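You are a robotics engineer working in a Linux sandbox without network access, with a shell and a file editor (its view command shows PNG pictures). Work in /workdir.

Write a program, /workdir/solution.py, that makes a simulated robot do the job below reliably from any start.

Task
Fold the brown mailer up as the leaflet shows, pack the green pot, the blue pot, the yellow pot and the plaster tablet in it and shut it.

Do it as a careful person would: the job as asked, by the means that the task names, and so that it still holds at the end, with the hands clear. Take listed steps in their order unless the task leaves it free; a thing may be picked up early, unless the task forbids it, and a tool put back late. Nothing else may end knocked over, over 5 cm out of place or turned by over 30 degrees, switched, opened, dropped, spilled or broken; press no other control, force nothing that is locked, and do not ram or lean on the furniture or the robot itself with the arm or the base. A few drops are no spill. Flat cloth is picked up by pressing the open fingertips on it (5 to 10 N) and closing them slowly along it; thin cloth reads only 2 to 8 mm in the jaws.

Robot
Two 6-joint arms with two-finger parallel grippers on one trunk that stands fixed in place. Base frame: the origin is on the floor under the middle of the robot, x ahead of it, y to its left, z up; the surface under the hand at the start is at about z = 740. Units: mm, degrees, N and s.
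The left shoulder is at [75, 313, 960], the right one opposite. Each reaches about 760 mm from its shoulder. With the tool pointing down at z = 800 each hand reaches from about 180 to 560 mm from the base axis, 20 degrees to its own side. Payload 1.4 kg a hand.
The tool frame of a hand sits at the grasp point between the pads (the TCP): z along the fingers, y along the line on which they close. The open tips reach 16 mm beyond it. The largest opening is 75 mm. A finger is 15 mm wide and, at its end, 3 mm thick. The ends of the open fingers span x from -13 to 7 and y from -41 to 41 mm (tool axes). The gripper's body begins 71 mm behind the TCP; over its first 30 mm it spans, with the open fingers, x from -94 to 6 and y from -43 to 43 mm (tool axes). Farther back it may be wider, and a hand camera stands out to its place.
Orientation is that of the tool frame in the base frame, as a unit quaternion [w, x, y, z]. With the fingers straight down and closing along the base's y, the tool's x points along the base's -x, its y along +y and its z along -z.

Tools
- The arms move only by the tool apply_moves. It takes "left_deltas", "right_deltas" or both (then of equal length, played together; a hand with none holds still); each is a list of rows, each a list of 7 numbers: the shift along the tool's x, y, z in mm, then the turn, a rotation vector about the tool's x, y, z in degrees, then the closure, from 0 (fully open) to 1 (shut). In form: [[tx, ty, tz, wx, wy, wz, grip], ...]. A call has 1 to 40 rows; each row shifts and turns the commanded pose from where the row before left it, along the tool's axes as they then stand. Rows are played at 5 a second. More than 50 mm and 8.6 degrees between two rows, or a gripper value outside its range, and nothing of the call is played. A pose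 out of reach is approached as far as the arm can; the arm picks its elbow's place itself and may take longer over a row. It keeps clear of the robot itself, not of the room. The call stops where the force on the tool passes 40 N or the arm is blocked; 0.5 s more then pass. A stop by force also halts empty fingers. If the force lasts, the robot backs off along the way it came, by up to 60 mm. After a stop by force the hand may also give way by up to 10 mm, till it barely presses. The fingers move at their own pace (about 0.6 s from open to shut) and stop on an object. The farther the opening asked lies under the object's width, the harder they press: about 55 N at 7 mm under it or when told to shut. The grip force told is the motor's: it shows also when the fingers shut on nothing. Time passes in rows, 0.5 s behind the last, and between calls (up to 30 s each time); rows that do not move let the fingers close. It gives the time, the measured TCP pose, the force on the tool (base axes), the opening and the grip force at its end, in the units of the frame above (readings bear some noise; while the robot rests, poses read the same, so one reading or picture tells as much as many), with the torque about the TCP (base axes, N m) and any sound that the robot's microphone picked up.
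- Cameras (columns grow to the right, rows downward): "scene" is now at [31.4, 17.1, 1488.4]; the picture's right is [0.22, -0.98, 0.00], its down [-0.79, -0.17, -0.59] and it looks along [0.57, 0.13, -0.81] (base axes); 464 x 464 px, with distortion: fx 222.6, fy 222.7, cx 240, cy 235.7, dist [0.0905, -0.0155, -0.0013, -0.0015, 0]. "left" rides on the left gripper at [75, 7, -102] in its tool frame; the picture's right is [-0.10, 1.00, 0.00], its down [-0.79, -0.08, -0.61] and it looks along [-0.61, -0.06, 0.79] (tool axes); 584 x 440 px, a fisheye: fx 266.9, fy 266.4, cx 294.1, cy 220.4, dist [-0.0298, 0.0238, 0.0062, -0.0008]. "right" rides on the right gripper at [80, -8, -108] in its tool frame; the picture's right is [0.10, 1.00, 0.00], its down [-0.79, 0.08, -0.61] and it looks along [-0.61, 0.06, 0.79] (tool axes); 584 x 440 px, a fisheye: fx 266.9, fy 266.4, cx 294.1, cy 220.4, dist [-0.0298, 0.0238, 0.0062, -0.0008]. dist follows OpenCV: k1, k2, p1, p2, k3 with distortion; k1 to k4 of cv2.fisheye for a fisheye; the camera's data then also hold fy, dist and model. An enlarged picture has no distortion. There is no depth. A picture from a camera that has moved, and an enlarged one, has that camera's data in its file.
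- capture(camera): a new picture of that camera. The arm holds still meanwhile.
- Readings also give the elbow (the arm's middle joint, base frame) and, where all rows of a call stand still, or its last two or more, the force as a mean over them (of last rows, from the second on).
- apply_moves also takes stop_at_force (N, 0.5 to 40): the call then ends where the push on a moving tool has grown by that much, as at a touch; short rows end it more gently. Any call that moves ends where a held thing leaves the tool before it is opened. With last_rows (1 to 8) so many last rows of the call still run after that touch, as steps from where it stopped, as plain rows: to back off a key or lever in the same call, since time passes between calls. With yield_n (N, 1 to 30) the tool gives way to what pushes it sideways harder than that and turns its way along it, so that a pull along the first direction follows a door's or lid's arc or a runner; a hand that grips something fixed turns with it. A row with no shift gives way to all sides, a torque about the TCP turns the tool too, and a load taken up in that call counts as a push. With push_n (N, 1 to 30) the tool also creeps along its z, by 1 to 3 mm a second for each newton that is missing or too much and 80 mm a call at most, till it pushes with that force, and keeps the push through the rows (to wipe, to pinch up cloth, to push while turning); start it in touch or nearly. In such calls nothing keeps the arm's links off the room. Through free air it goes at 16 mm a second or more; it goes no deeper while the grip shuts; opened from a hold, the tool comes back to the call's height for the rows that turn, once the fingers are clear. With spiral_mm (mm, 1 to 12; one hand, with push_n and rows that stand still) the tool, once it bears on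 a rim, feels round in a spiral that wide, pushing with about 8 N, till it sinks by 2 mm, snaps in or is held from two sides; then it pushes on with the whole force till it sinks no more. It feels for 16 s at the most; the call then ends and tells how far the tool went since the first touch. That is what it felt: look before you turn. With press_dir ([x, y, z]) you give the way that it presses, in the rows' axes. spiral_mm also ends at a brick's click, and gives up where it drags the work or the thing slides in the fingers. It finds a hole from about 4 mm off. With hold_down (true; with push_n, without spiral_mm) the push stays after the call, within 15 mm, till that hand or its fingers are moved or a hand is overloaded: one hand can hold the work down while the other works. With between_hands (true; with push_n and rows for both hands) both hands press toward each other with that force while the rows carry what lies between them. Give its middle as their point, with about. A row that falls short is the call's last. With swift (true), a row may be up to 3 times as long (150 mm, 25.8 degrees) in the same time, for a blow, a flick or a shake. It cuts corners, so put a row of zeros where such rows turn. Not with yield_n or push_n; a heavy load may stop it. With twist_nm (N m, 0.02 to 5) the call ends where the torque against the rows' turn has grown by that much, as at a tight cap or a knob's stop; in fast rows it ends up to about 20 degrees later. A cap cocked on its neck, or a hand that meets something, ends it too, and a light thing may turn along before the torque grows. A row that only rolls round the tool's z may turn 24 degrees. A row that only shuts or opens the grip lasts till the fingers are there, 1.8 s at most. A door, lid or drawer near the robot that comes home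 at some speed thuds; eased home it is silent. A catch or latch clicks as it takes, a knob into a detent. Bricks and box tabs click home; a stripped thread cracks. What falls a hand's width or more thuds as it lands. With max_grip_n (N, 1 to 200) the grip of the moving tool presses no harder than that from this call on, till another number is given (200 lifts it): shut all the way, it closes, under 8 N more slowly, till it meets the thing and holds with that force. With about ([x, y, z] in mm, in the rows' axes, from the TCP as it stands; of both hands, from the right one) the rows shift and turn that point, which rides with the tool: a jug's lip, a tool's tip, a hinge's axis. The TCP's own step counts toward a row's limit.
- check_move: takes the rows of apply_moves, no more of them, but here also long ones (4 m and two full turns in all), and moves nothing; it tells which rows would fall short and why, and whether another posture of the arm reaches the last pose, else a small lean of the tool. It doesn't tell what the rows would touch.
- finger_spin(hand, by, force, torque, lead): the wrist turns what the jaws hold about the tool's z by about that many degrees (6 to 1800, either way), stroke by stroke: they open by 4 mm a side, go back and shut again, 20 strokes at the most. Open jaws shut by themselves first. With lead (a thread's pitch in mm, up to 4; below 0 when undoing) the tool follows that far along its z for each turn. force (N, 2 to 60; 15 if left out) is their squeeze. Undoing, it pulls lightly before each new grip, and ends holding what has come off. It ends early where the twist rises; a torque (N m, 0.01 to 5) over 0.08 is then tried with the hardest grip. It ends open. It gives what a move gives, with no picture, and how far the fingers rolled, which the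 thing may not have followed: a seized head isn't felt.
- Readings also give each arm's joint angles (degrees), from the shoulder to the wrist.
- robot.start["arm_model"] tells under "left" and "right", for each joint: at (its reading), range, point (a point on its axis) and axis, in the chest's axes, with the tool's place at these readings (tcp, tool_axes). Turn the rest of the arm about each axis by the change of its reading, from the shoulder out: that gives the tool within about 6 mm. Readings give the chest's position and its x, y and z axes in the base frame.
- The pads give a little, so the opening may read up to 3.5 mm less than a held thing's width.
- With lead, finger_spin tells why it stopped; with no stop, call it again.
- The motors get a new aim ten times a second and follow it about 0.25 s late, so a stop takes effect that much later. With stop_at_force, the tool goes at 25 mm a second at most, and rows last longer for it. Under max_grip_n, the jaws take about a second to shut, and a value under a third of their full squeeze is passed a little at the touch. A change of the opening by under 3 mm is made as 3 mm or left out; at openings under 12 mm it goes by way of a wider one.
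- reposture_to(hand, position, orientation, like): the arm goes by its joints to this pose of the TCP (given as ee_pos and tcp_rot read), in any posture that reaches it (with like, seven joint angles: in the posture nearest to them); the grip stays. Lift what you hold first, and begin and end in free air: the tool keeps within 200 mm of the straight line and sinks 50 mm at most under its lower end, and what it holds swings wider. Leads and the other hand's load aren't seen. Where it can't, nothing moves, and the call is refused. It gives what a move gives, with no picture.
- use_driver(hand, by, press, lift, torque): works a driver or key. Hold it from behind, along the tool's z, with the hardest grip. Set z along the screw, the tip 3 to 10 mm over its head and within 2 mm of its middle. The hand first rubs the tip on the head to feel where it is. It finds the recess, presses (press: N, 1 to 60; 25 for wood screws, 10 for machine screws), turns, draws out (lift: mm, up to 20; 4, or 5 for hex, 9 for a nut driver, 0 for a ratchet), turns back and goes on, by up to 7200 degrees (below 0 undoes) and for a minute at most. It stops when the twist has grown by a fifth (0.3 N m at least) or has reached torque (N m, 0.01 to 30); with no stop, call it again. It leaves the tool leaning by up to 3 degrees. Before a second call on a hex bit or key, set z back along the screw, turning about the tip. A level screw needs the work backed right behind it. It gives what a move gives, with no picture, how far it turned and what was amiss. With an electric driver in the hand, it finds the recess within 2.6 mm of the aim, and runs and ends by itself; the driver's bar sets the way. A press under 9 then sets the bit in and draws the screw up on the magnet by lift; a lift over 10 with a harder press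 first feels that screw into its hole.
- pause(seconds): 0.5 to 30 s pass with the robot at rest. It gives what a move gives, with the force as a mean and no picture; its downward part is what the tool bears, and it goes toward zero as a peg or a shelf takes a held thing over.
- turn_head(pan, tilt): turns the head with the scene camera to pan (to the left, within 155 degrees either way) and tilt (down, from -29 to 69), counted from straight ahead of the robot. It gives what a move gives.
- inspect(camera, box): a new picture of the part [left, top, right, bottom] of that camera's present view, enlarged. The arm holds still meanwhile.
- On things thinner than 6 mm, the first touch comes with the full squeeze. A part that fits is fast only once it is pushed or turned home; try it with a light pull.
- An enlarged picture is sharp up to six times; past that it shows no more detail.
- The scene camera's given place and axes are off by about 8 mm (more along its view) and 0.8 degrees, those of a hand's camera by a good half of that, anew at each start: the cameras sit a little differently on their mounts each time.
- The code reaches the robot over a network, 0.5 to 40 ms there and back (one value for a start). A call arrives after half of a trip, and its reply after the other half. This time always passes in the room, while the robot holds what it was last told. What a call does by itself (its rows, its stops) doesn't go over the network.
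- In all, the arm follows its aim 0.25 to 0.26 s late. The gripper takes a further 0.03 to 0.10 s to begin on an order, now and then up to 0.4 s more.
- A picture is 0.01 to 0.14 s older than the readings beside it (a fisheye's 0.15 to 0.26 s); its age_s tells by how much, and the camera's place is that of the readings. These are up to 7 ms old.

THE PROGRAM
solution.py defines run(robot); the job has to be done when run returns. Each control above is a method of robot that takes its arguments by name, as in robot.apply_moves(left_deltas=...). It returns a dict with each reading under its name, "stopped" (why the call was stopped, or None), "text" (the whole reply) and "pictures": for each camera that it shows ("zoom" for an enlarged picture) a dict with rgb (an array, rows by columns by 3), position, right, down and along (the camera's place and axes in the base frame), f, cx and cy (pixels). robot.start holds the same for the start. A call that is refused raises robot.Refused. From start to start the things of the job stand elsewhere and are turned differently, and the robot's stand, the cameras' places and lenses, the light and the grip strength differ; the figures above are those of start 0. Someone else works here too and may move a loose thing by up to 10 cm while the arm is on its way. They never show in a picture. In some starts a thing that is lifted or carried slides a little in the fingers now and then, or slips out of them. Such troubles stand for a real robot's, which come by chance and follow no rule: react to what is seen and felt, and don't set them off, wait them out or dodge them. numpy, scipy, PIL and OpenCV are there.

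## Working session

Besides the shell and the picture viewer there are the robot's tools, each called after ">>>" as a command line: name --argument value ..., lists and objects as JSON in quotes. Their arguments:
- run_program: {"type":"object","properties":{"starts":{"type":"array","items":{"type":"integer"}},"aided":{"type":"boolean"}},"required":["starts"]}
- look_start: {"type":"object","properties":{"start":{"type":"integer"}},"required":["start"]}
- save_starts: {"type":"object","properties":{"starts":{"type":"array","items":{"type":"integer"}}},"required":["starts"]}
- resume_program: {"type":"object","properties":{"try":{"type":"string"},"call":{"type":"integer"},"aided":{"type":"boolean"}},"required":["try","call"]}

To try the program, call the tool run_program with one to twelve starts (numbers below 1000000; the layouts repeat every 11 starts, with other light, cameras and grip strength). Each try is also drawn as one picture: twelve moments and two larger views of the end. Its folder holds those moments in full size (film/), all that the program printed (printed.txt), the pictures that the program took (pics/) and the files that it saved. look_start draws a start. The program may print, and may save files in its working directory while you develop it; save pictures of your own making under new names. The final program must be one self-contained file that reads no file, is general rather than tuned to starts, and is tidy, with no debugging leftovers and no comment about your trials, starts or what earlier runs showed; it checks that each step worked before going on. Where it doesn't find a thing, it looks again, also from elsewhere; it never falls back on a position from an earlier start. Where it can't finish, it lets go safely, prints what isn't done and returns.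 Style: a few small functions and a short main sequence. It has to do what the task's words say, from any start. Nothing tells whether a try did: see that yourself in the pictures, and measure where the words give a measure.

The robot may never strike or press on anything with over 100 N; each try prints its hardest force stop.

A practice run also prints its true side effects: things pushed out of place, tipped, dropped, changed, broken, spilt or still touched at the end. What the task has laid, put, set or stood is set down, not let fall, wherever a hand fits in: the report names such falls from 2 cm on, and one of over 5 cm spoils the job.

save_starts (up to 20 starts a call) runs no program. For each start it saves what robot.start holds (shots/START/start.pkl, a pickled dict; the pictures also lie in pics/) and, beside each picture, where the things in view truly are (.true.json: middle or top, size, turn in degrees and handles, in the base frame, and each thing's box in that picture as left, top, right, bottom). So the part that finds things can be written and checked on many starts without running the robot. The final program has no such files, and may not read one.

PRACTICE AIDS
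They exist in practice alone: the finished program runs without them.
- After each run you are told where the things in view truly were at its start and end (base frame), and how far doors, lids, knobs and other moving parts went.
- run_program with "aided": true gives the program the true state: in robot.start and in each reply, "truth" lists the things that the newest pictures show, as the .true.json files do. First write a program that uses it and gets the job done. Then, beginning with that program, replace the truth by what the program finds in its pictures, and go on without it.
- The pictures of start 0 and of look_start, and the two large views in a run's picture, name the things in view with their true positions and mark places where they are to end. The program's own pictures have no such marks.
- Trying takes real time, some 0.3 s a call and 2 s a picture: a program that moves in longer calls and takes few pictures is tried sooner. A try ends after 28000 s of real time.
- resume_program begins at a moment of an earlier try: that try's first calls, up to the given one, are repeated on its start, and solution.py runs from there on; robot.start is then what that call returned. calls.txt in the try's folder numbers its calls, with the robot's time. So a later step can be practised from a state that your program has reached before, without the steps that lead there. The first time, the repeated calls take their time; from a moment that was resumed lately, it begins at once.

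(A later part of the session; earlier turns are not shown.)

```bash
cd /workdir && cat src/i_shut.py src/j_main.py
```

```text
from h_fold import *

# ---------------------------------------------------------------- packing and shutting

BERTHS = dict(zip(THINGS, ((60, 71), (19, 33), (-20, -5), (-58, -58))))      # where along the tray each is lowered, and slid to


def straighten(rig):
    """Slides the tray back to its place."""
    rig.look()
    work, hand = work_places(rig)[1], rig.hands[L]
    off = rig.mailer.pose.minus(work)
    if np.abs(off[:2]).max() > 15 or abs(off[5]) > 4:
        hold_front(rig, hand, 30, 55)
        rig.holder.go(*[(0, 87, 2, between(rig.mailer.pose, work, t)) for t in (.3, .6, 1)], step=10)
        rig.mailer, rig.holder.frame = Mailer(work, rig.mailer.angles), work
        release(rig, 87)
        rig.look()


def pack(rig, name):
    """Brings a thing round the lid's wing and lowers it into the tray, with the wrist leaning away from the lid."""
    hand, held = pick(rig, name, search(rig, [name])[name])
    side, (above, berth), start = SIGN[hand.h], BERTHS[name], rig.mailer.pose.inv()(rig.load.place)
    yaw = yaw_of(rig.mailer.pose) - side * 94

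    def at(u, v, z):
        return carrying(hand, held, rig.mailer.pose((u, v, z)), yaw)

    if abs(start[0]) < 235 and start[1] > -10:
        carry(hand, held, rig.mailer.pose((side * 240, start[1], 0)), rig.load.yaw)
    carry(hand, held, rig.mailer.pose((side * 235, -35, 0)), yaw)
    hand.go(at(side * 190, -30, 68), at(above, -16, 68), step=25)
    rig.look(hand)
    require(hand.width() > 20, f'the {name} slipped out')
    hand.go(*(at(above, -6, z) for z in (62, 40, 20, 10)), at(berth, -6, 8), at(berth, -6, 1), step=9)
    rig.load = None
    hand.let_go(hand.width() + 9, 0, vec(0, 0, 75))
    hand.go(hand.aim._replace(pose=Pose(rig.mailer.pose.Q @ (side * 200 - berth, -30, 20)) @ hand.aim.pose), step=30)


def flap_aim(hand, u, angle, width, back=0, press=0, hinge=(50, 147)):
    """Jaws on the tuck flap, which leans forward by an angle."""
    Q = wall_tool(90 - angle, 30)
    return hand.at(vec(u, *hinge) + 17 * slope(90 - angle) - back * Q[:, 2], Q, width, -press * Z)


def hold_lid(rig, hand, u):
    """Pinches the flap and stands the lid upright."""
    def at(width, back):
        angles = rig.mailer.angles
        return flap_aim(hand, u, angles['back'] + angles['lid'] + angles['flap'] - 90, width, back, 0, rig.mailer.place('lid', 0, 194.4)[1:])

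    rig.look()
    hand.travel(at(42, 85))
    rig.look(hand)
    hand.go(at(42, 80), at(42, 45), *(at(w, 0) for w in (42, 26, 15, 7, 0, 0)), step=20)
    require(1 < hand.width() < 5, 'the lid is not in the hand')
    hand.go(flap_aim(hand, u, 0, 0), flap_aim(hand, u, 0, 0, press=6), step=8)
    rig.look(expect={'lid': 90 - rig.mailer.angles['back'], 'flap': 0})


def wing_aim(hand, u, v, width=45, force=NONE, z=98):
    """The place is that of the front finger."""
    return hand.at((u, v, z), end_tool(33, 8), width, vec(*force, 0)[:3], finger=-Y)


def pinch_wing(rig, hand):
    """A finger sweeps the wing round from behind, and the jaws press it flat against the lid."""
    hand.travel(wing_aim(hand, 195, 72, z=140))
    rig.look(hand)
    hand.go(wing_aim(hand, 155, 70, z=110), wing_aim(hand, 121, 67), step=20)
    hand.go(*(wing_aim(hand, u, v, 45, force) for u, v, *force in
              ((121, 40, 0, -2.5), (119, 27, -1, -2.5), (111, 19, -2.5, -1.5), (99, 17, -3, 0), (85, 20, -3, 1), (76, 26, -2, 2))), step=10)
    hand.go(*(wing_aim(hand, 74, v, w) for v, w in ((29, 26), (34, 17), (39, 10), (40, 7))), wing_aim(hand, 74, 40, 7, (0, 0, -4)), step=10)
    rig.mailer.angles[hand.h + ' wing'] = 165


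def leave_wing(rig, hand):
    hand.go(*(wing_aim(hand, *stop) for stop in ((75, 35, 18), (77, 29, 30), (83, 21, 40), (108, 17))),
            wing_aim(hand, 143, 17, z=118), wing_aim(hand, 215, 10, z=150), step=20)
    rig.mailer.angles[hand.h + ' wing'] = 98


def fold_wing(rig, h):
    """Leaflet 6: one wing."""
    name, holder = h + ' wing', rig.hands[OTHER[h]]
    hold_lid(rig, holder, 35)
    pinch_wing(rig, rig.hands[h])
    rig.wait(3)
    leave_wing(rig, rig.hands[h])
    holder.let_go(30, 60, vec(90, 0, 35))
    require(rig.look(doubt={name: (0, 130)})[name] > 83, f'the {name} does not stay in')


def lid_aim(hand, lid, flap, pitch, spare=2, push=0, press=0, r=30):
    """One finger is behind the lid and one on the flap, which they hold folded; pitch is the hand's, forward."""
    edge = vec(35, 48.5, 52.7) + 94 * slope(90 - lid)
    p, behind = edge + r * slope(90 - lid - flap) - 2.5 * slope(-lid - flap), slope(180 - lid)
    width = (edge + 1.5 * behind - p) @ behind / (slope(180 - pitch) @ behind) + spare
    return hand.at(p, wall_tool(90 - pitch, 28), width, push * slope(-lid - flap) - press * Z, finger=-Y)


def fold_flap(rig, hand):
    """Leaflet 6: creases the flap, then folds it right down between the fingers."""
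    hand.go(*(flap_aim(hand, 45, a, 0, press=5, hinge=(50 + a / 25, 147)) for a in np.linspace(0, 74, 8)))
    rig.wait(3)
    hand.go(*(flap_aim(hand, 45, *stop) for stop in ((63, 0), (52, 0), (42, 0), (42, 22), (42, 22), (42, 22, 50), (42, 22, 80))), step=25)
    over = lid_aim(hand, 0, 10, 0, 36, r=33)
    hand.travel(over._replace(pose=Pose(rig.mailer.pose.Q @ (25, 0, 40)) @ over.pose))
    require(rig.look(hand, {'flap': 43}, {'flap': (0, 70)})['flap'] > 25, 'the flap does not stay bent')
    hand.go(*(lid_aim(hand, 0, flap, 0, spare, push, r=r) for flap, spare, push, r in
              ((10, 36, 0, 33), (30, 24, 0, 33), (50, 16, 1.5, 33), (70, 10, 4.5, 32), (90, 8, 5.3, 31), (106, 6, 5.3, 30), (120, 3, 5.3, 30))), step=11)
    rig.mailer.angles['flap'] = 118


def lower_lid(rig, hand):
    """Leaflet 7: leads the flap in behind the front wall, then presses the lid home."""
    def behind(lid, pitch, width, press, rise=0):
        p = vec(35, 48.5, 52.7 + rise) + 68 * slope(90 - lid) - 2 * slope(-lid)
        return hand.at(p, wall_tool(90 - pitch, 28), width, -press * Z, finger=Y)

    hand.go(*(lid_aim(hand, lid, 120, pitch, press=4) for lid, pitch in ((10, 8), (22, 17), (35, 26), (48, 35), (58, 42), (68, 47))), step=10)
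    hand.go(behind(70, 35, 33, 4), behind(73, 20, 38, 4), behind(78, 5, 50, 4), step=10)
    hand.go(behind(85, 0, 65, 5), behind(92, 0, 70, 7), behind(93, 0, 70, 10), step=6)
    rig.wait(5)
    hand.go(*(behind(90, 0, 70, 0, rise) for rise in (0, 30, 100)))
    rig.mailer.angles.update({'lid': 91, 'flap': 90, 'left wing': 95, 'right wing': 95})


def shut(rig):
    """Leaflet 6 and 7: the left wing, the flap, and the lid."""
    left, right = rig.hands[L], rig.hands[R]
    hold_lid(rig, right, 45)
    pinch_wing(rig, left)
    fold_flap(rig, right)
    leave_wing(rig, left)
    rig.look()
    lower_lid(rig, right)
    for hand in (left, right):
        hand.home()
    angles = rig.look(doubt={'lid': (40, 95)})
    require(angles['back'] + angles['lid'] > 173, 'the lid is not shut')
from i_shut import *

# ---------------------------------------------------------------- the job

def put_back(rig):
    """Returns a thing that is still in a hand to where it came from."""
    load, rig.load = rig.load, None
    if load and load.hand.width() > 20:
        hand, held = load[:2]
        hand.go(carrying(hand, held, (hand.pose() @ held).p * (1, 1, 0) + (TABLE + 70) * Z, bearing(hand.aim.pose.Q[:, 1])))
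        carry(*load, 70)
        set_down(rig, *load)


def lower_mailer(rig):
    """Sets the mailer down if the holder has it lifted."""
    holder, rig.holder = rig.holder, None
    if holder and holder.hand.width() > 1 and holder.hand.pose().p[2] > TABLE + 60:
        holder.go((45, 75, 0), (20, 85, 0), (0, 85, 5))


def make_safe(rig):
    """Sets down what the hands hold and takes them clear."""
    first, second = sorted(rig.hands.values(), key=lambda hand: any(user and user.hand is hand for user in (rig.holder, rig.load)))
    for action in (first.withdraw, lambda: put_back(rig), lambda: lower_mailer(rig), second.withdraw):
        for _ in range(2):
            try:
                action()
                break
            except (Trouble, rig.robot.Refused) as trouble:
                print('while letting go:', trouble)


def attempt(rig, what, step, hinges):
    """Tries a step a few times; after a failure, the hinges that it may have moved are measured anew."""
    for tries in range(4):
        try:
            if tries and hinges:
                rig.look(doubt=dict.fromkeys(hinges, (0, 125)))
            step(rig)
            return True
        except (Trouble, rig.robot.Refused) as trouble:
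            print(f'{what}: {trouble}')
            make_safe(rig)
    return False


def on_side(h, *panels):
    return [f'{h} {panel}' for panel in panels]


WALLS = ['back', 'front']
STEPS = [('finding the mailer', survey, []),
         ('making room', clear_table, []),
         ('raising the front and back walls', raise_walls, WALLS),
         ('folding the right ears in', partial(fold_ears, h=R), WALLS + on_side(R, 'front ear', 'back ear')),
         ('creasing the right wall', crease_side, WALLS + on_side(R, 'outer')),
         ('folding the left ears in', partial(fold_ears, h=L), WALLS + on_side(L, 'front ear', 'back ear')),
         ('rolling the right wall over', roll_right, WALLS + on_side(R, 'outer', 'top', 'inner')),
         ('rolling the left wall over', roll_left, on_side(L, 'outer', 'top', 'inner')),
         ('setting the tray straight', straighten, ['lid']),
         *[(f'packing the {name}', partial(pack, name=name), ['lid']) for name in THINGS],
         ('setting the tray straight again', straighten, ['lid']),
         ('folding the right wing', partial(fold_wing, h=R), ['lid', 'flap', 'right wing']),
         ('shutting the lid', shut, ['lid', 'flap', 'right wing', 'left wing'])]


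def run(robot):
    rig = Rig(robot)
    for i, step in enumerate(STEPS):
        if not attempt(rig, *step):
            print('Not done:', '; '.join(what for what, _, _ in STEPS[i:]))
            return
    print('The mailer is folded, packed and shut.')
```

```bash
cd /workdir && cat src/a_geom.py src/b_card.py src/c_see.py
```

```text
import time
from collections import namedtuple
from functools import partial
from itertools import accumulate, product

import cv2
import numpy as np
from scipy.optimize import least_squares
from scipy.spatial.distance import cdist
from scipy.spatial.transform import Rotation

L, R = 'left', 'right'
SIGN = {L: -1, R: 1}
OTHER = {L: R, R: L}
X, Y, Z = np.eye(3)
TABLE = 740


# ---------------------------------------------------------------- geometry

def vec(*a):
    return np.array(a, float).ravel()


def unit(v):
    return v / np.linalg.norm(v, axis=-1, keepdims=True)


def turn(*rotvec):
    """The rotation matrix of a rotation vector in degrees."""
    return cv2.Rodrigues(np.radians(vec(*rotvec)))[0]


def rotvec(Q):
    return np.degrees(Rotation.from_matrix(Q).as_rotvec())


def heading(deg):
    return vec(np.cos(np.radians(deg)), np.sin(np.radians(deg)), 0)


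def bearing(v):
    return np.degrees(np.arctan2(v[1], v[0]))


def wrap(deg, period=360):
    return (deg + period / 2) % period - period / 2


class Pose:
    """A rigid motion; calling it maps points."""

    def __init__(self, p=(0, 0, 0), Q=np.eye(3)):
        self.p, self.Q = vec(*p), Q

    def __call__(self, P):
        return np.asarray(P, float) @ self.Q.T + self.p

    def __matmul__(self, other):
        return Pose(self(other.p), self.Q @ other.Q)

    def inv(self):
        return Pose(-self.Q.T @ self.p, self.Q.T)

    def moved(self, d, about):
        """Shifted by d[:3] and turned by d[3:] about a point."""
        Q = turn(d[3:])
        return Pose(about + Q @ (self.p - about) + d[:3], Q @ self.Q)

    def minus(self, other):
        return np.r_[self.p - other.p, rotvec(self.Q @ other.Q.T)]


def nudge(d):
    return Pose(d[:3], turn(d[3:]))


def on_table(x, y, yaw):
    return Pose((x, y, TABLE), turn(0, 0, yaw))
from a_geom import *

# ---------------------------------------------------------------- the mailer
# Its frame: origin on the table under the middle of the base, u to the right, v towards the lid, z up.

def both_sides(points):
    return points + [(-u, v) for u, v in points[::-1]]


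def make_panels():
    """name: (parent, a point of the hinge, the way out from the hinge, outline in the flat blank)"""
    panels = {
        'base': (None, (0, 0), (0, 0), both_sides([(103.3, -49.2), (103.3, 49)])),
        'front': ('base', (0, -49.2), (0, -1), both_sides([(2, -89), (8, -92), (11, -100), (99.7, -100), (99.7, -49.2)])),
        'back': ('base', (0, 49), (0, 1), both_sides([(99.7, 49), (99.7, 100.3)])),
        'lid': ('back', (0, 100.3), (0, 1), both_sides([(91.7, 100.3), (91.7, 194.4)])),
        'flap': ('lid', (0, 194.4), (0, 1), both_sides([(87, 194.4), (87, 219), (84, 230), (77, 237), (67, 240)]))}
    ear = [(99.7, 51), (140, 51), (144.5, 55), (144.5, 82), (120, 97), (99.7, 98)]
    for h, s in SIGN.items():
        for name, parent, u, outline in (
                ('front ear', 'front', 99.7, [(u, -v) for u, v in ear]),
                ('back ear', 'back', 99.7, ear),
                ('outer', 'base', 103.3, [(103.3, -50), (154.5, -50), (154.5, 50), (103.3, 50)]),
                ('top', h + ' outer', 154.5, [(154.5, -46), (161.2, -46), (161.2, 46), (154.5, 46)]),
                ('inner', h + ' top', 161.2, [(161.2, -46), (210, -43.5), (210, -10), (212.5, -10),
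                                              (212.5, 10), (210, 10), (210, 43.5), (161.2, 46)]),
                ('wing', 'lid', 91.7, [(91.7, 103), (107, 109), (119, 119), (128, 132), (133, 146), (133, 174), (91.7, 189)])):
            panels[f'{h} {name}'] = (parent, (s * u, 0), (s, 0), [(s * a, b) for a, b in outline])
    return panels


PANELS = make_panels()
NAMES = list(PANELS)
HINGES = NAMES[1:]
MIDDLE = vec(0, 45, 0)            # of the flat blank
HINGE_POINT = np.array([(*PANELS[n][1], 0) for n in HINGES])
HINGE_AXIS = np.cross([(*PANELS[n][2], 0) for n in HINGES], Z)
RIM, FOLD, DARK = range(3)        # kinds of edge: card against the room, card against card, a finger's
OUTLINES = [np.c_[p[3], np.zeros(len(p[3]))] for p in PANELS.values()]


def make_tables():
    """Which hinges move each panel, a map of the flat blank, and samples of the panels' edges."""
    chain, chart, edges = np.eye(len(NAMES)), np.full((400, 480), 255, np.uint8), []
    for k, (parent, _, _, _) in enumerate(PANELS.values()):
        if parent:
            chain[k] += chain[NAMES.index(parent)]
        P = OUTLINES[k]
        cv2.fillPoly(chart, [np.int32((P[:, :2] + (240, 130)) * 8)], k, shift=3)
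        sense = np.sign(np.cross(P, np.roll(P, -1, 0))[:, 2].sum())
        for a, b in zip(P, np.roll(P, -1, 0)):
            n = round(np.linalg.norm(b - a) / 5)
            edges += [(k, *(a + (b - a) * (i + .5) / n), *(sense * unit(b - a))) for i in range(n)]
    edges = np.array(edges)
    return chain, chart, edges[:, 0].astype(int), edges[:, 1:4], edges[:, 4:]


CHAIN, CHART, EDGE_PANEL, EDGE_POINT, EDGE_WAY = make_tables()


def panel_at(flat):
    """The index of the panel at points of the flat blank, 255 for none."""
    i = np.clip(np.rint(flat[..., :2] + (240, 130)), 0, (479, 399)).astype(int)
    return CHART[i[..., 1], i[..., 0]]


EDGE_NEXT = panel_at(EDGE_POINT + 1.6 * np.cross(EDGE_WAY, Z))


def cast(poses, eye, P):
    """For rays from eye through P: the distance at which each meets each panel, inf where it misses."""
    rays, reach = unit(P - eye), np.full((len(poses), len(P)), np.inf)
    for k, pose in enumerate(poses):
        e, d = pose.inv()(eye), rays @ pose.Q
        t = -e[2] / np.where(np.abs(d[:, 2]) < 1e-6, 1e-6, d[:, 2])
        hit = (t > 0) & (panel_at(e + d * t[:, None]) == k)
        reach[k, hit] = t[hit]
    return reach


def rigid_motion(P, about):
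    """How points move per mm of shift and per degree of turn about a point."""
    arms = np.radians(np.cross(np.eye(3), (P - about)[:, None]))
    return np.concatenate([np.broadcast_to(np.eye(3), arms.shape), arms], 1)


class Mailer:
    """Where the mailer lies and how far each hinge is folded."""

    def __init__(self, pose, angles=None):
        self.pose, self.angles = pose, {**dict.fromkeys(HINGES, 0.), **(angles or {})}

    def folded(self, angles):
        return Mailer(self.pose, {**self.angles, **angles})

    def moved(self, d):
        return Mailer(self.pose.moved(d[:6], self.pose.p), {n: self.angles[n] + a for n, a in zip(HINGES, d[6:])})

    def panels(self):
        """The pose of each panel: from the flat blank to the room."""
        poses = {'base': self.pose @ Pose((0, 0, 1.5))}
        for name, p, axis in zip(HINGES, HINGE_POINT, HINGE_AXIS):
            Q = turn(axis * self.angles[name])
            poses[name] = poses[PANELS[name][0]] @ Pose(p - Q @ p, Q)
        return list(poses.values())

    def place(self, name, u, v):
        """Where a point of a panel in the flat blank now is, in the mailer's frame."""
        return self.pose.inv()(self.panels()[NAMES.index(name)]((u, v, 0)))

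    def points(self):
        return np.vstack([pose(EDGE_POINT[EDGE_PANEL == k][::2]) for k, pose in enumerate(self.panels())])

    def solids(self):
        return [self.pose.inv()(pose(P)) for pose, P in zip(self.panels(), OUTLINES)]

    def edges(self, eye):
        """The edges seen from eye: their places, ways out, kinds, and how they move with pose and hinges."""
        poses, k = self.panels(), EDGE_PANEL
        Q, p = np.array([t.Q for t in poses]), np.array([t.p for t in poses])
        P, way = np.einsum('nij,nj->ni', Q[k], EDGE_POINT) + p[k], np.einsum('nij,nj->ni', Q[k], EDGE_WAY)
        normal, ray, far = Q[k, :, 2], unit(P - eye), np.linalg.norm(P - eye, axis=1)
        out = unit(np.cross(way, ray))
        out *= np.sign((out * np.cross(way, normal)).sum(1))[:, None]
        joined = EDGE_NEXT < 255
        flush = joined & (np.abs((Q[EDGE_NEXT % 255, :, 2] * normal).sum(1)) > .85)
        hits = cast(poses, eye, P)
        hits[k, np.arange(len(k))] = np.inf
        shown = ~flush & (hits.min(0) > far - 4) & (np.abs((way * ray).sum(1)) < .93)
        k, P, out, normal, joined, far = (a[shown] for a in (k, P, out, normal, joined, far))
        P = P + out * np.where(joined, 1.5, 1.5 * np.abs((out * normal).sum(1)))[:, None]
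        behind = np.minimum(cast(poses, eye, P + out * 1.5), cast(poses, eye, P + out * 4.5))
        beside = np.abs(normal @ Q[:, :, 2].T).T > .97
        plain = (beside & (np.abs(behind - far) < 9)).any(0)
        axes, points = np.einsum('nij,nj->ni', Q[1:], HINGE_AXIS), np.einsum('nij,nj->ni', Q[1:], HINGE_POINT) + p[1:]
        swing = np.radians(np.cross(axes, P[:, None] - points)) * CHAIN[k, 1:, None]
        motion = np.concatenate([rigid_motion(P, self.pose.p), swing], 1)
        return tuple(a[~plain] for a in (P, out, np.where(np.isinf(behind.min(0)), RIM, FOLD), motion))


FINGER_OUTLINE = np.array([(6, 14.7, -30), (6, 10.2, -20), (6, 6.7, -10), (6, 5.1, 0), (6, 3.6, 8), (6, 2.4, 13.5), (6, .2, 14.3),
                           (-4.6, 0, 15.5), (-11.5, 0, 8), (-18.4, 0, 0), (-24.8, 0, -10), (-31, 0, -20)])


class Fingers:
    """The outline of a hand's fingers as its own camera sees it."""

    def __init__(self, pose, width):
        self.pose, self.width = pose, width

    def moved(self, d):
        return Fingers(self.pose.moved(d, self.pose.p), self.width)

    def edges(self, eye):
        P, out = [], []
        for s in (-1, 1):
            line = self.pose((FINGER_OUTLINE + (0, self.width / 2, 0)) * (1, s, 1))
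            for a, b in zip(line, line[1:]):
                for t in (.17, .5, .83):
                    P.append(a + (b - a) * t)
                    out.append(s * unit(np.cross(P[-1] - eye, b - a)))
        return np.array(P), np.array(out), np.full(len(P), DARK), rigid_motion(np.array(P), self.pose.p)
from b_card import *

# ---------------------------------------------------------------- pictures

CARD_TINT = vec(.165, .245)       # log(R/G), log(G/B) of the card against white


def sample(image, uv):
    """The image at pixel places (rows of points), nan outside."""
    uv = np.nan_to_num(uv - .5).astype(np.float32)
    return cv2.remap(image, uv[..., 0], uv[..., 1], cv2.INTER_LINEAR, borderValue=(np.nan,) * 4)


def project(c, pose, P):
    """The pixels at which a lens with a pose sees points."""
    x, y, z = np.moveaxis(pose.inv()(P), -1, 0)
    if c.get('model') == 'fisheye':
        r = np.hypot(x, y) + 1e-9
        t = np.minimum(np.arctan2(r, z), 1.5)
        k = t * np.polyval([*c['dist'][::-1], 1], t * t) / r
        a, b = x * k, y * k
    else:
        a, b = x / np.maximum(z, 1), y / np.maximum(z, 1)
        k1, k2, p1, p2, k3 = c.get('dist', [0] * 5)
        rr = a * a + b * b
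        k = np.polyval([k3, k2, k1, 1], np.minimum(rr, 3))
        a, b = a * k + 2 * p1 * a * b + p2 * (rr + 2 * a * a), b * k + p1 * (rr + 2 * b * b) + 2 * p2 * a * b
    return np.stack([c['cx'] + c['f'] * a, c['cy'] + c.get('fy', c['f']) * b], -1)


class View:
    """A picture, its camera's pose, and the spheres round the robot's parts that may hide things."""

    def __init__(self, picture, pose=None, spheres=np.zeros((0, 4))):
        self.lens, self.pose, self.spheres = picture, pose or camera_pose(picture), spheres
        x = np.log(cv2.GaussianBlur(picture['rgb'].astype(np.float32), (0, 0), .8) + 6)
        tint = -np.diff(x, axis=2)
        white = (x[..., 1] > np.log(95)) & (np.abs(tint).max(2) < .2)
        self.tint = tint - (np.median(tint[white][::7], 0) if white.any() else 0)
        self.light = x[..., 1] - (np.median(x[..., 1][white][::7]) if white.any() else 5)
        brown = self.tint @ (CARD_TINT / (CARD_TINT @ CARD_TINT))
        stray = np.abs(self.tint @ (unit(CARD_TINT)[::-1] * (1, -1)))
        self.brown = (np.clip(brown, 0, 1.4) * (stray < .07 + .04 * brown) * (brown < 3)).astype(np.float32)
        self.brown[x[..., 1] < np.log(15)] = np.nan

    def project(self, P):
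        return project(self.lens, self.pose, P)

    def hidden(self, P, margin=0):
        """Which points have a part of the robot in front of them."""
        ray, C = P - self.pose.p, self.spheres[:, :3] - self.pose.p
        along = unit(ray) @ C.T
        near = (C * C).sum(1) - along ** 2 < (self.spheres[:, 3] + margin * np.linalg.norm(C, axis=1)) ** 2
        return (near & (along > 0) & (along < np.linalg.norm(ray, axis=1)[:, None] + self.spheres[:, 3])).any(1)


def camera_pose(picture):
    axes = np.array([picture[k] for k in ('right', 'down', 'along')], float).T
    return Pose(picture['position'], Rotation.from_matrix(axes).as_matrix())


def edge_offsets(view, P, out, kind, reach):
    """How many mm outside each place the picture has its edge, how sure that is, and the way in which it is measured."""
    uv = view.project(P)
    slope = np.stack([view.project(P + d) - uv for d in np.eye(3)], -1)
    along = unit(np.einsum('nij,nj->ni', slope, np.cross(out, P - view.pose.p)))
    normal = along[:, ::-1] * (1, -1)
    way = np.einsum('ni,nij->nj', normal, slope)
    scale = np.linalg.norm(way, axis=1) * np.sign((way * out).sum(1))
    pixel = np.maximum(1 / np.abs(scale), reach / 14)
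    n = int(np.clip(reach / np.median(pixel), 2, 14))
    steps = np.arange(-n - 3, n + 4)
    line = uv[:, None] + (normal * (scale * pixel)[:, None])[:, None] * steps[:, None]
    brown, light = (sum(sample(m, line + along[:, None] * d) for d in (-1.2, 1.2)) / 2 for m in (view.brown, view.light))
    kind = kind[:, None]
    value = np.where(kind == RIM, brown, np.where(kind == FOLD, light * 4, -2 * np.exp(light)))

    def sides(b):
        return (b[:, :-6] + b[:, 1:-5] + b[:, 2:-4]) / 3, (b[:, 4:-2] + b[:, 5:-1] + b[:, 6:]) / 3

    fall, (inside, outside) = np.subtract(*sides(value)), sides(brown)
    fall = np.where(kind == FOLD, np.minimum(np.abs(fall), 1 + np.abs(fall) / 10) * (inside > .6) * (outside > .6), fall)
    fall = np.nan_to_num(fall * np.where(kind == RIM, outside < .6, (kind == FOLD) | (sides(light)[0] < -.7)))
    best, rows = np.argmax(fall - .3 * np.abs(steps[3:-3]) / n, 1), np.arange(len(P))
    window = value[rows[:, None], best[:, None] + np.arange(7)]
    high, low = window[:, :2].mean(1)[:, None], window[:, 5:].mean(1)[:, None]
    part = np.clip((window[:, 1:6] - low) / np.where(high == low, 1, high - low), 0, 1).sum(1)
    sure = np.clip(fall[rows, best] / .3 - 1, 0, 1) * np.where(kind[:, 0] == FOLD, .5, 1)
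    seen = np.isfinite(brown[:, n + 3]) | (kind[:, 0] == DARK)
    return np.nan_to_num(best - n + part - 2.5) * pixel, sure, way / scale[:, None], seen


def measure(view, model, reach, shift=0):
    """The model's edges in a view: their offsets, weights, kinds, and their rates with the model's values and a shift."""
    P, out, kind, motion = model.edges(view.pose.p - shift)
    keep = ~view.hidden(P + shift, .02) | (kind == DARK)
    if keep.sum() < 3:
        return np.zeros(0), np.zeros(0), np.zeros(0), np.zeros((0, motion.shape[1])), np.zeros((0, 3))
    offset, sure, way, seen = edge_offsets(view, P[keep] + shift, out[keep], kind[keep], reach)
    return tuple(a[seen] for a in (offset, sure, kind[keep], np.einsum('ni,nji->nj', way, motion[keep]), way))


def fit(views, model, slack, reaches=(20, 14, 9, 6, 4, 3)):
    """Moves the model, within about its slack, till its edges lie on those of the views; the first view sets the place.

    Gives the model and the information matrix of its values."""
    n = len(slack)
    stiff = vec(*slack, *[2.5] * (3 * len(views) - 3)) ** -2
    d = np.zeros(len(stiff))
    for reach in reaches:
        now, shifts, parts = model.moved(d[:n]), np.r_[0, 0, 0, d[n:]].reshape(-1, 3), []
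        for i, view in enumerate(views):
            offset, sure, _, rate, way = measure(view, now, reach, shifts[i])
            parts.append((offset, sure, np.c_[rate, np.kron(np.eye(len(views))[i, 1:], way)]))
        offset, sure, J = map(np.concatenate, zip(*parts))
        step = 0 * d
        for i in range(1, 5):
            w = sure / (1 + ((offset - J @ step) / max(1.5, reach / 2 / i)) ** 2) ** 2 / 3
            info = J.T @ (J * w[:, None]) + np.diag(stiff)
            step = np.linalg.solve(info, J.T @ (w * offset) - stiff * d)
        d += step
    return model.moved(d[:n]), np.linalg.inv(np.linalg.inv(info)[:n, :n])


def support(views, model, within=2.5):
    """How many of the model's edge samples the views bear out, and how many they should."""
    found = due = 0
    for view in views:
        offset, sure, kind, _, _ = measure(view, model, within * 1.5)
        found += (sure * np.exp(-(offset / within) ** 2)).sum()
        due += np.where(kind == FOLD, .35, 1).sum()
    return found, due


def settle(views, mailer, doubt):
    """The mailer fitted to the views, with doubtful hinges searched over their ranges; and the share of its edges found."""
    def slack(loose):
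        return np.r_[15, 15, 1, .5, .5, 6, [loose if n in doubt else 5 if abs(mailer.angles[n]) > 6 else 2 for n in HINGES]]

    def merit(m):
        found, due = support(views, m)
        return found - .3 * due

    mailer = fit(views, mailer, slack(20), (24, 18, 12, 8, 6, 4, 3))[0]
    for name, (low, high) in doubt.items():
        mailer = max((mailer.folded({name: a}) for a in [mailer.angles[name], *range(low, high + 1, 5)]), key=merit)
    if doubt:
        mailer = fit(views, mailer, slack(5), (6, 4, 3))[0]
    found, due = support(views, mailer)
    return mailer, found / max(due, 30)
```

```bash
cd /workdir && cat src/d_arm.py src/e_find.py src/f_move.py
```

```text
from c_see import *

# ---------------------------------------------------------------- the arms

JOINTS = [0, 1, 3, 4, 5, 6]
SPRING = vec(80, 80, 80, 10, 10, 10)          # N m / rad
FRICTION = vec(.2, .7, .55, .48, .42, .3)     # degrees of lag


def reading_pose(reply, h):
    w, x, y, z = reply[h + '_tcp_rot']
    return Pose(reply[h + '_ee_pos'], Rotation.from_quat([x, y, z, w]).as_matrix())


def hand_spheres(pose, width):
    fingers = [(x, s * (width + t) / 2, z, t / 2 + 4) for s in (-1, 1)
               for z, back, t in ((13, -4, 3), (5, -11, 5), (-4, -18, 7), (-14, -28, 11), (-26, -45, 17), (-42, -80, 26), (-60, -94, 26))
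               for x in np.arange(6 - t / 2, back, -max(t, 6))]
    body = [(x, y, -80, 26) for x in (-12, -45, -78) for y in (-38, 0, 38)] + [(-44, 0, -120, 44), (25, 0, -130, 18), (80, 0, -115, 32)]
    spheres = np.array(fingers + body)
    return np.c_[pose(spheres[:, :3]), spheres[:, 3]]


class Arm:
    """An arm's kinematics, and what the pictures tell of the errors of its joints and of its camera's mount."""

    def __init__(self, start, h):
        model, chest = start['arm_model'][h], vec(start['chest position'])
        self.zero, self.limits, self.points, self.axes = (np.array(model[k], float)[JOINTS] for k in ('at', 'range', 'point', 'axis'))
        self.points, self.axes = self.points + chest, unit(self.axes)
        self.tool = Pose(model['tcp'] + chest, Rotation.from_matrix(np.transpose(model['tool_axes'])).as_matrix())
        self.told_mount = self.mount = reading_pose(start, h).inv() @ camera_pose(start['pictures'][h])
        self.error = np.zeros(6)

    def forward(self, q):
        """The tool's pose, and a point and the axis of each joint."""
        pose, points, axes = Pose(), [], []
        for p, axis, angle in zip(self.points, self.axes, q - self.zero):
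            points.append(pose(p))
            axes.append(pose.Q @ axis)
            Q = turn(axis * angle)
            pose = pose @ Pose(p - Q @ p, Q)
        return pose @ self.tool, np.array(points), np.array(axes)

    def inverse(self, goal, q):
        """The joint angles near q that come closest to a pose, and by how many mm they miss it."""
        for _ in range(60):
            pose, points, axes = self.forward(q)
            miss = np.r_[goal.p - pose.p, 200 * cv2.Rodrigues(goal.Q @ pose.Q.T)[0].ravel()]
            if np.linalg.norm(miss) < .05:
                break
            J = np.c_[np.cross(axes, pose.p - points), 200 * axes].T
            step = np.degrees(np.linalg.solve(J.T @ J + 25 * np.eye(6), J.T @ miss))
            q = np.clip(q + step * min(1, 20 / np.abs(step).max()), *(self.limits + (1, -1)).T)
        return q, np.linalg.norm(miss)

    def spheres(self, q, width):
        """Spheres that cover the hand, the links and the wrist's motor."""
        pose, points, axes = self.forward(q)
        links = [np.c_[np.linspace(points[i], points[i + 1], n), np.full(n, r)] for i, n, r in ((1, 7, 58), (2, 8, 52), (3, 3, 48), (4, 2, 44))]
        motor = points[4] + 25 * axes[4] * np.sign(axes[4] @ (points[4] - points[5]))
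        return np.vstack([hand_spheres(pose, width), *links, (*motor, 38)])


def calibrate(arms, blank, sightings):
    """The errors of joints and camera mounts that best explain where the cameras saw the flat blank and the fingers.

    A sighting is (camera, joint angles, pose of the blank or fingers in that camera's frame, its covariance there, is it the fingers)."""
    camera_slack = vec(4, 4, 10, .6, .6, .6)
    slack = np.r_[30, 30, 5, 2 * camera_slack, np.tile(np.r_[1, 1, 1, 2, 2, 3, camera_slack], 2)]
    weights = [np.linalg.cholesky(np.linalg.inv(s[3] + np.diag(vec(1, 1, 1, .2, .2, .2) ** 2))).T for s in sightings]

    def unpack(x):
        x = x * slack
        own = {h: (d[:6], arms[h].told_mount @ nudge(d[6:])) for h, d in zip((L, R), x[9:].reshape(2, 12))}
        return blank.moved(vec(x[0], x[1], 0, 0, 0, x[2]), blank.p), nudge(x[3:9]), own

    def misfit(x):
        place, head, own = unpack(x)
        parts = [x]
        for (camera, at, seen, _, fingers), weight in zip(sightings, weights):
            if camera == 'scene':
                due = (at @ head).inv() @ place
            else:
                error, mount = own[camera]
                due = mount.inv() if fingers else (arms[camera].forward(at + error)[0] @ mount).inv() @ place
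            parts.append(weight @ due.minus(seen))
        return np.concatenate(parts)

    result = least_squares(misfit, np.zeros(len(slack)), loss='soft_l1', f_scale=3, max_nfev=12)
    place, head, own = unpack(result.x)
    for h, arm in arms.items():
        arm.error, arm.mount = own[h]
    return place, head, result


def sighting(camera, at, view, model, info):
    back = np.kron(np.eye(2), view.pose.Q.T)
    return camera, at, view.pose.inv() @ model.pose, back @ np.linalg.inv(info)[:6, :6] @ back.T, isinstance(model, Fingers)
from d_arm import *

# ---------------------------------------------------------------- finding things

POT = np.array([heading(a) * 18 + z * Z for a in range(0, 360, 20) for z in (19, 28)])
TABLET = 'plaster tablet'
BLOCK = np.array([(a * 24, b * 16, z) for a in (-1, 1) for b in (-1, 1) for z in (0, 20)], float)
Kind = namedtuple('Kind', 'tint hue_range solid yaws width grip')
THINGS = {'green pot': Kind((-.2, .32), 22, POT, [0], 36, 23),
          'blue pot': Kind((-.31, -.33), 22, POT, [0], 36, 23),
          'yellow pot': Kind((.19, .7), 10, POT, [0], 36, 23),
          TABLET: Kind((.15, .07), 19, BLOCK, range(0, 180, 5), 48, 20)}


def grid(middle, span, cell):
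    """Level points round a middle; rows run along y and columns along x."""
    steps = np.arange(-(span // cell), span // cell + 1) * cell
    return middle + np.stack(np.meshgrid(steps, steps, 0), -1)[:, :, 0]


def chart(view, image, points, unknown):
    """What an image shows at the points of a grid."""
    hidden = view.hidden(points[::4, ::4].reshape(-1, 3)).reshape(points[::4, ::4].shape[:2])
    values = sample(image, view.project(points))
    hidden = np.kron(hidden, np.ones((4, 4), bool))[:len(points), :len(points)]
    return np.where(hidden | np.isnan(values), unknown, values).astype(np.float32)


def match(view, likeness, solids, middle, span, cell, yaws):
    """The place and turn on the table, within a span of a middle, at which solids best cover the likeness; and how well."""
    top, eye, best = max(s[:, 2].max() for s in solids) * .8, view.pose.p, (-1, None)
    middle = vec(*middle[:2], TABLE + top)
    shadows = [[on_table(*middle[:2], yaw)(s) - eye for s in solids] for yaw in yaws]
    shadows = [[(eye + s * (middle[2] - eye[2]) / s[:, 2:] - middle)[:, :2] / cell for s in each] for each in shadows]
    ring = int(np.ceil(max(7, 2.5 * cell) / cell))
    half = int(max(np.abs(s).max() for each in shadows for s in each)) + ring + 1
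    points = grid(middle, span + half * cell, cell)
    seen = chart(view, likeness.astype(np.float32), points, .4)
    for yaw, each in zip(yaws, shadows):
        shape = np.zeros((2 * half + 1,) * 2, np.uint8)
        for s in each:
            cv2.fillConvexPoly(shape, cv2.convexHull(np.int32((s + half) * 16)), 1, shift=4)
        rim = cv2.dilate(shape, cv2.getStructuringElement(cv2.MORPH_ELLIPSE, (2 * ring + 1,) * 2)) - shape
        scores = cv2.matchTemplate(seen, np.float32(shape / shape.sum() - rim / rim.sum()), cv2.TM_CCORR)
        _, score, _, (i, j) = cv2.minMaxLoc(scores)
        if score > best[0]:
            best = score, on_table(*points[j + half, i + half, :2], yaw)
    return best


def find_thing(view, name, middle, span):
    """The pose of a pot or the tablet near a place, and how well it matches."""
    kind = THINGS[name]
    ratio = view.tint.astype(np.float32).view(np.complex64)[..., 0] / complex(*kind.tint)
    likeness = (np.abs(np.angle(ratio, deg=True)) < kind.hue_range) & (np.abs(ratio) > .5) & (np.abs(ratio) < 2.6) & (view.light > -1.3)
    likeness = likeness * np.clip((view.light + 1.5) / .8, 0, 1)
    pose = match(view, likeness, [kind.solid], middle, span, 2.5, kind.yaws[::3])[1]
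    return match(view, likeness, [kind.solid], pose.p, 9, .75, kind.yaws)


def find_mailer(view, mailer, middle, span, yaws):
    likeness = np.where(np.isnan(view.brown), .4, (view.brown > .55) & (view.tint @ unit(CARD_TINT) < .7))
    return Mailer(match(view, likeness, mailer.solids(), middle, span, 5, yaws)[1], mailer.angles)


Table = namedtuple('Table', 'front left points room')


def find_table(view, blank):
    """The table's front and left edge, and for points on it the distance to the nearest thing or edge."""
    points = grid(vec(450, 0, TABLE), 550, 2.5)
    xs, ys, (x, y, _) = points[0, :, 0], points[:, 0, 1], blank.pose(MIDDLE)
    light, a, b = (chart(view, m, points, np.nan) for m in (view.light, *np.moveaxis(view.tint, -1, 0).copy()))
    plain = np.hypot(a, b) < .11
    top = np.where(plain, light, np.nan)

    def edge(top, light, places):
        """Going outwards, the first line along which the light falls."""
        fall = np.nan_to_num(np.sort(np.nan_to_num(top[:, :-4] - light[:, 4:], nan=-9), 0))
        count = (fall > -9).sum(0)
        fall = fall[np.minimum(len(fall) - (count * .6).astype(int), len(fall) - 1), np.arange(len(count))] * (count > 25)
        first = np.argmax(np.r_[fall > .07, True])
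        return places[min(first + 2 + np.argmax(np.r_[fall[first:first + 4], 0]), len(places) - 1)]

    across, nearer = np.abs(ys) < 250, np.flatnonzero((xs < x) & (xs > 170))[::-1]
    front = edge(top[across][:, nearer], light[across][:, nearer], xs[nearer])
    along = (xs > front + 15) & (xs < front + 350)
    left = edge(top[ys > y][:, along].T, light[ys > y][:, along].T, ys[ys > y])
    free = cv2.blur(np.float32(plain & (light > -.8)), (3, 3)) > .5
    free &= (xs > front) & (xs < front + 350) & (ys < left)[:, None]
    return Table(front, left, points, cv2.distanceTransform(np.uint8(free), cv2.DIST_L2, 5) * 2.5)
from e_find import *

# ---------------------------------------------------------------- moving

class Trouble(Exception):
    """A step did not go as it should."""


def require(good, complaint):
    if not good:
        raise Trouble(complaint)


Aim = namedtuple('Aim', 'pose width tip force')
NONE = np.zeros(3)
OPEN = 75
SHOULDERS = 150, 880              # x and z of the front lower edge of the plate that bears the arms


def tool(z, x):
    """The tool's axes from the way the fingers point and the side that the camera is on."""
    x = unit(x - z * (x @ z))
    return np.array([x, np.cross(z, x), z]).T


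def fingertip(pose, width, finger):
    """The tip of the finger on a given side, or the middle between the two, in the tool's frame."""
    return vec(1, np.sign(pose[:, 1] @ finger) * width / 2, 16)


class Hand(Arm):
    """An arm in motion. Places on the mailer are written for the right hand; the left one mirrors them."""

    def __init__(self, rig, h):
        super().__init__(rig.reply, h)
        self.rig, self.h, self.mirror = rig, h, vec(SIGN[h], 1, 1)
        self.aim, self.sense = None, np.zeros(6)
        self.restart()

    def restart(self):
        self.command, self.goal = reading_pose(self.rig.reply, self.h), self.joints()

    def joints(self):
        return vec(self.rig.reply[self.h + '_joint angles'])[JOINTS] + self.error

    def pose(self):
        return self.forward(self.joints())[0]

    def width(self):
        return self.rig.reply[self.h + '_grip_width']

    def at(self, p, Q, width, force=NONE, finger=NONE, frame=None):
        """The aim that puts the fingertips at a place of the mailer's frame and pushes there with a force."""
        frame = frame or self.rig.mailer.pose
        Q = frame.Q @ (self.mirror[:, None] * Q * (1, SIGN[self.h], 1))
        tip = fingertip(Q, width, frame.Q @ (self.mirror * finger))
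        return Aim(Pose(frame(self.mirror * p) - Q @ tip, Q), width, tip, frame.Q @ (self.mirror * force))

    def tip(self, frame=None):
        """Where the fingertip of the last aim is, in the mailer's frame."""
        return self.mirror * (frame or self.rig.mailer.pose).inv()(self.pose()(self.aim.tip))

    def upright(self, p, lean, width):
        """The aim over a place in the room, leaning away from the shoulder."""
        away = heading(bearing(p - self.points[0]))
        Q = tool(turn(np.cross(away, Z) * lean) @ -Z, -away)
        return Aim(Pose(p - Q @ (1, 0, 16), Q), width, vec(1, 0, 16), NONE)

    def lean_to_reach(self, p):
        return max(0, (np.linalg.norm((p - self.points[0])[:2]) - 455) / 4.4)

    def facing(self, aim):
        return vec(bearing(aim.pose.p - self.points[0]), 30, 90, 45, 90, 0)

    def reaches(self, aim, elbow=15):
        """Whether the aim is in reach, with some room to spare, the elbow bent and the hand clear of the shoulders."""
        q, miss = self.inverse(aim.pose, self.facing(aim))
        hand = hand_spheres(aim.pose, aim.width)
        gap = np.hypot(np.maximum(0, hand[:, 0] - SHOULDERS[0]), np.maximum(0, SHOULDERS[1] - hand[:, 2])) - hand[:, 3]
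        return miss < 1 and q[2] > elbow and (np.abs(q[:, None] - self.limits) > 7).all() and gap.min() > 28

    def solve(self, near, aim):
        q, miss = self.inverse(aim.pose, near)
        require(miss < 10, 'a place is out of reach')
        return q

    def target(self, aim, q):
        """The pose to command so that the soft joints come to rest at q, pushing as aimed."""
        _, points, axes = self.forward(q)
        self.sense = np.where(np.abs(q - self.goal) > .15, np.sign(q - self.goal), self.sense)
        torque = np.cross(axes, aim.pose(aim.tip) - points) @ aim.force / 1000
        self.aim, self.goal = aim, q
        q = q - self.error + np.degrees(torque / SPRING) + FRICTION * self.sense
        return self.forward(np.clip(q, *(self.limits + (.7, -.7)).T))[0]

    def rows_to(self, pose, step):
        return int(max(np.linalg.norm(pose.p - self.command.p) / step, np.linalg.norm(pose.minus(self.command)[3:]) / 8)) + 1

    def rows(self, pose, width, n):
        Q, shift = self.command.Q, (pose.p - self.command.p) / n
        spin = rotvec(Q.T @ pose.Q) / n
        self.command = pose
        return [[*map(float, np.r_[shift @ Q @ turn(spin * i), spin, np.clip(1 - width / OPEN, 0, 1)])] for i in range(n)]

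    def go(self, *aims, step=15, **options):
        """Through the aims, in straight lines."""
        self.rig.move({self: aims}, step, **options)

    def swing(self, q, width):
        """Aims that lead to a posture with all joints turning evenly, but high enough to clear the mailer and the things."""
        postures, card, floor = np.linspace(self.goal, q, int(np.abs(q - self.goal).max() / 5.5) + 2), self.rig.mailer.points(), TABLE + 110
        poses = [self.forward(a)[0] for a in postures]
        for a, pose in zip(postures, poses):
            spheres = self.spheres(a, max(width, self.width()))
            for rise in range(0, 160, 20):
                if (cdist(spheres[:, :3] + rise * Z, card).min(1) > spheres[:, 3] + 18).all():
                    break
                floor = max(floor, pose.p[2] + rise + 20)
        return [Aim(Pose(max(0, floor - pose.p[2]) * Z) @ pose, width, vec(1, 0, 16), NONE) for pose in poses]

    def travel(self, aim):
        self.go(*self.swing(self.solve(self.facing(aim), aim), aim.width), aim, step=48)

    def let_go(self, width, back=60, then=NONE):
        """Opens where it is, draws back along the fingers, and goes on by a shift in the mailer's frame."""
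        pose, tip = Pose(self.pose().p, self.aim.pose.Q), self.aim.tip
        drawn = pose @ Pose((0, 0, -back))
        away = Pose(self.rig.mailer.pose.Q @ (self.mirror * then)) @ drawn
        self.go(Aim(pose, self.aim.width, tip, NONE), *[Aim(p, width, tip, NONE) for p in (pose, pose, drawn, away)], step=22, max_grip_n=200)

    def home(self):
        aim = self.upright(vec(290, -400 * SIGN[self.h], TABLE + 200), 0, OPEN)
        if np.abs(self.command.minus(aim.pose)).max() > 20:
            self.travel(aim)

    def withdraw(self):
        """Leaves whatever it touches and goes home, where the commanded pose is set anew."""
        if self.aim:
            if self.pose().p[2] < TABLE + 205:
                self.let_go(min(OPEN, self.width() + 24), 80, 40 * Z)
            self.home()
            x, y, z, w = map(float, Rotation.from_matrix(self.command.Q).as_quat())
            self.rig.note(self.rig.robot.reposture_to(hand=self.h, position=self.command.p.tolist(), orientation=[w, x, y, z],
                                                      like=np.insert(self.goal, 2, 0).tolist()))


class Rig:
    """The robot, and what it knows of the mailer."""

    def __init__(self, robot):
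        self.robot, self.reply, self.clicks = robot, robot.start, 0
        self.hands = {h: Hand(self, h) for h in (L, R)}
        self.head, self.lens = Pose(), robot.start['pictures']['scene']
        self.mailer, self.holder, self.load, self.table = Mailer(Pose()), None, None, None

    def note(self, reply):
        self.reply = reply
        self.clicks += 'click' in str(reply.get('heard'))

    def move(self, ways, step=15, slow=1, **options):
        """Takes one hand or both through their aims, by so many mm a row at most and so many rows an aim at least."""
        rows = {hand.h + '_deltas': [] for hand in ways}
        postures = [list(accumulate(aims, hand.solve, initial=hand.goal))[1:] for hand, aims in ways.items()]
        for aims, qs in zip(zip(*ways.values()), zip(*postures)):
            poses = [hand.target(aim, q) for hand, aim, q in zip(ways, aims, qs)]
            n = max(slow, *(hand.rows_to(pose, step) for hand, pose in zip(ways, poses)))
            for hand, aim, pose in zip(ways, aims, poses):
                rows[hand.h + '_deltas'] += hand.rows(pose, aim.width, n)
        for i in range(0, max(map(len, rows.values())), 40):
            self.note(self.robot.apply_moves(**{k: r[i:i + 40] for k, r in rows.items()}, **options))
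            if self.reply['stopped'] or any('out of reach' in k for k in self.reply):
                for hand in ways:
                    hand.restart()
                raise Trouble(self.reply['stopped'] or 'the arms were in each other\'s way')

    def wait(self, seconds):
        self.note(self.robot.pause(seconds=seconds))

    def view(self, picture, pose):
        spheres = np.vstack([hand.spheres(hand.joints(), hand.width()) for hand in self.hands.values()])
        return View(picture, pose, spheres[np.linalg.norm(spheres[:, :3] - pose.p, axis=1) > spheres[:, 3] + 8])

    def from_hand(self, hand):
        time.sleep(.3)
        picture = self.robot.capture(camera=hand.h)['pictures'][hand.h]
        hand.seen_from = hand.inverse(camera_pose(picture) @ hand.told_mount.inv(), hand.joints() - hand.error)[0]
        return self.view(picture, hand.forward(hand.seen_from + hand.error)[0] @ hand.mount)

    def from_head(self, points=None):
        """The scene camera's view, or the part of it that holds the points, enlarged."""
        if points is None:
            picture = self.lens = self.robot.capture(camera='scene')['pictures']['scene']
        else:
            size = np.array(self.lens['rgb'].shape[1::-1])
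            uv = project(self.lens, camera_pose(self.lens) @ self.head, points)
            half = np.clip((np.ptp(uv, axis=0) / size).max() / 2, 1 / 12, .5) * size
            middle = np.clip((uv.min(0) + uv.max(0)) / 2, half, size - half)
            picture = self.robot.inspect(camera='scene', box=[*map(float, np.r_[middle - half, middle + half])])['pictures']['zoom']
        return self.view(picture, camera_pose(picture) @ self.head)

    def look(self, hand=None, expect=None, doubt=None):
        """Finds the mailer anew. expect: hinges' likely angles; doubt: hinges' ranges to search."""
        mailer = self.mailer.folded(expect or {})
        corners = mailer.pose(np.vstack(mailer.solids()))
        views = [self.from_hand(hand)] if hand else []
        views.append(self.from_head(corners + 45 * unit(corners - corners.mean(0))))
        mailer, quality = settle(views, mailer, doubt or {})
        if quality < .5:
            yaw = bearing(mailer.pose.Q[:, 0])
            rough = find_mailer(self.from_head(), mailer, self.mailer.pose.p, 150, yaw + np.arange(-50, 51, 5))
            mailer, quality = max((mailer, quality), settle(views, rough, doubt or {}), key=lambda r: r[1])
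        require(quality > .3, 'the mailer is not to be made out')
        self.mailer = mailer
        return mailer.angles
```

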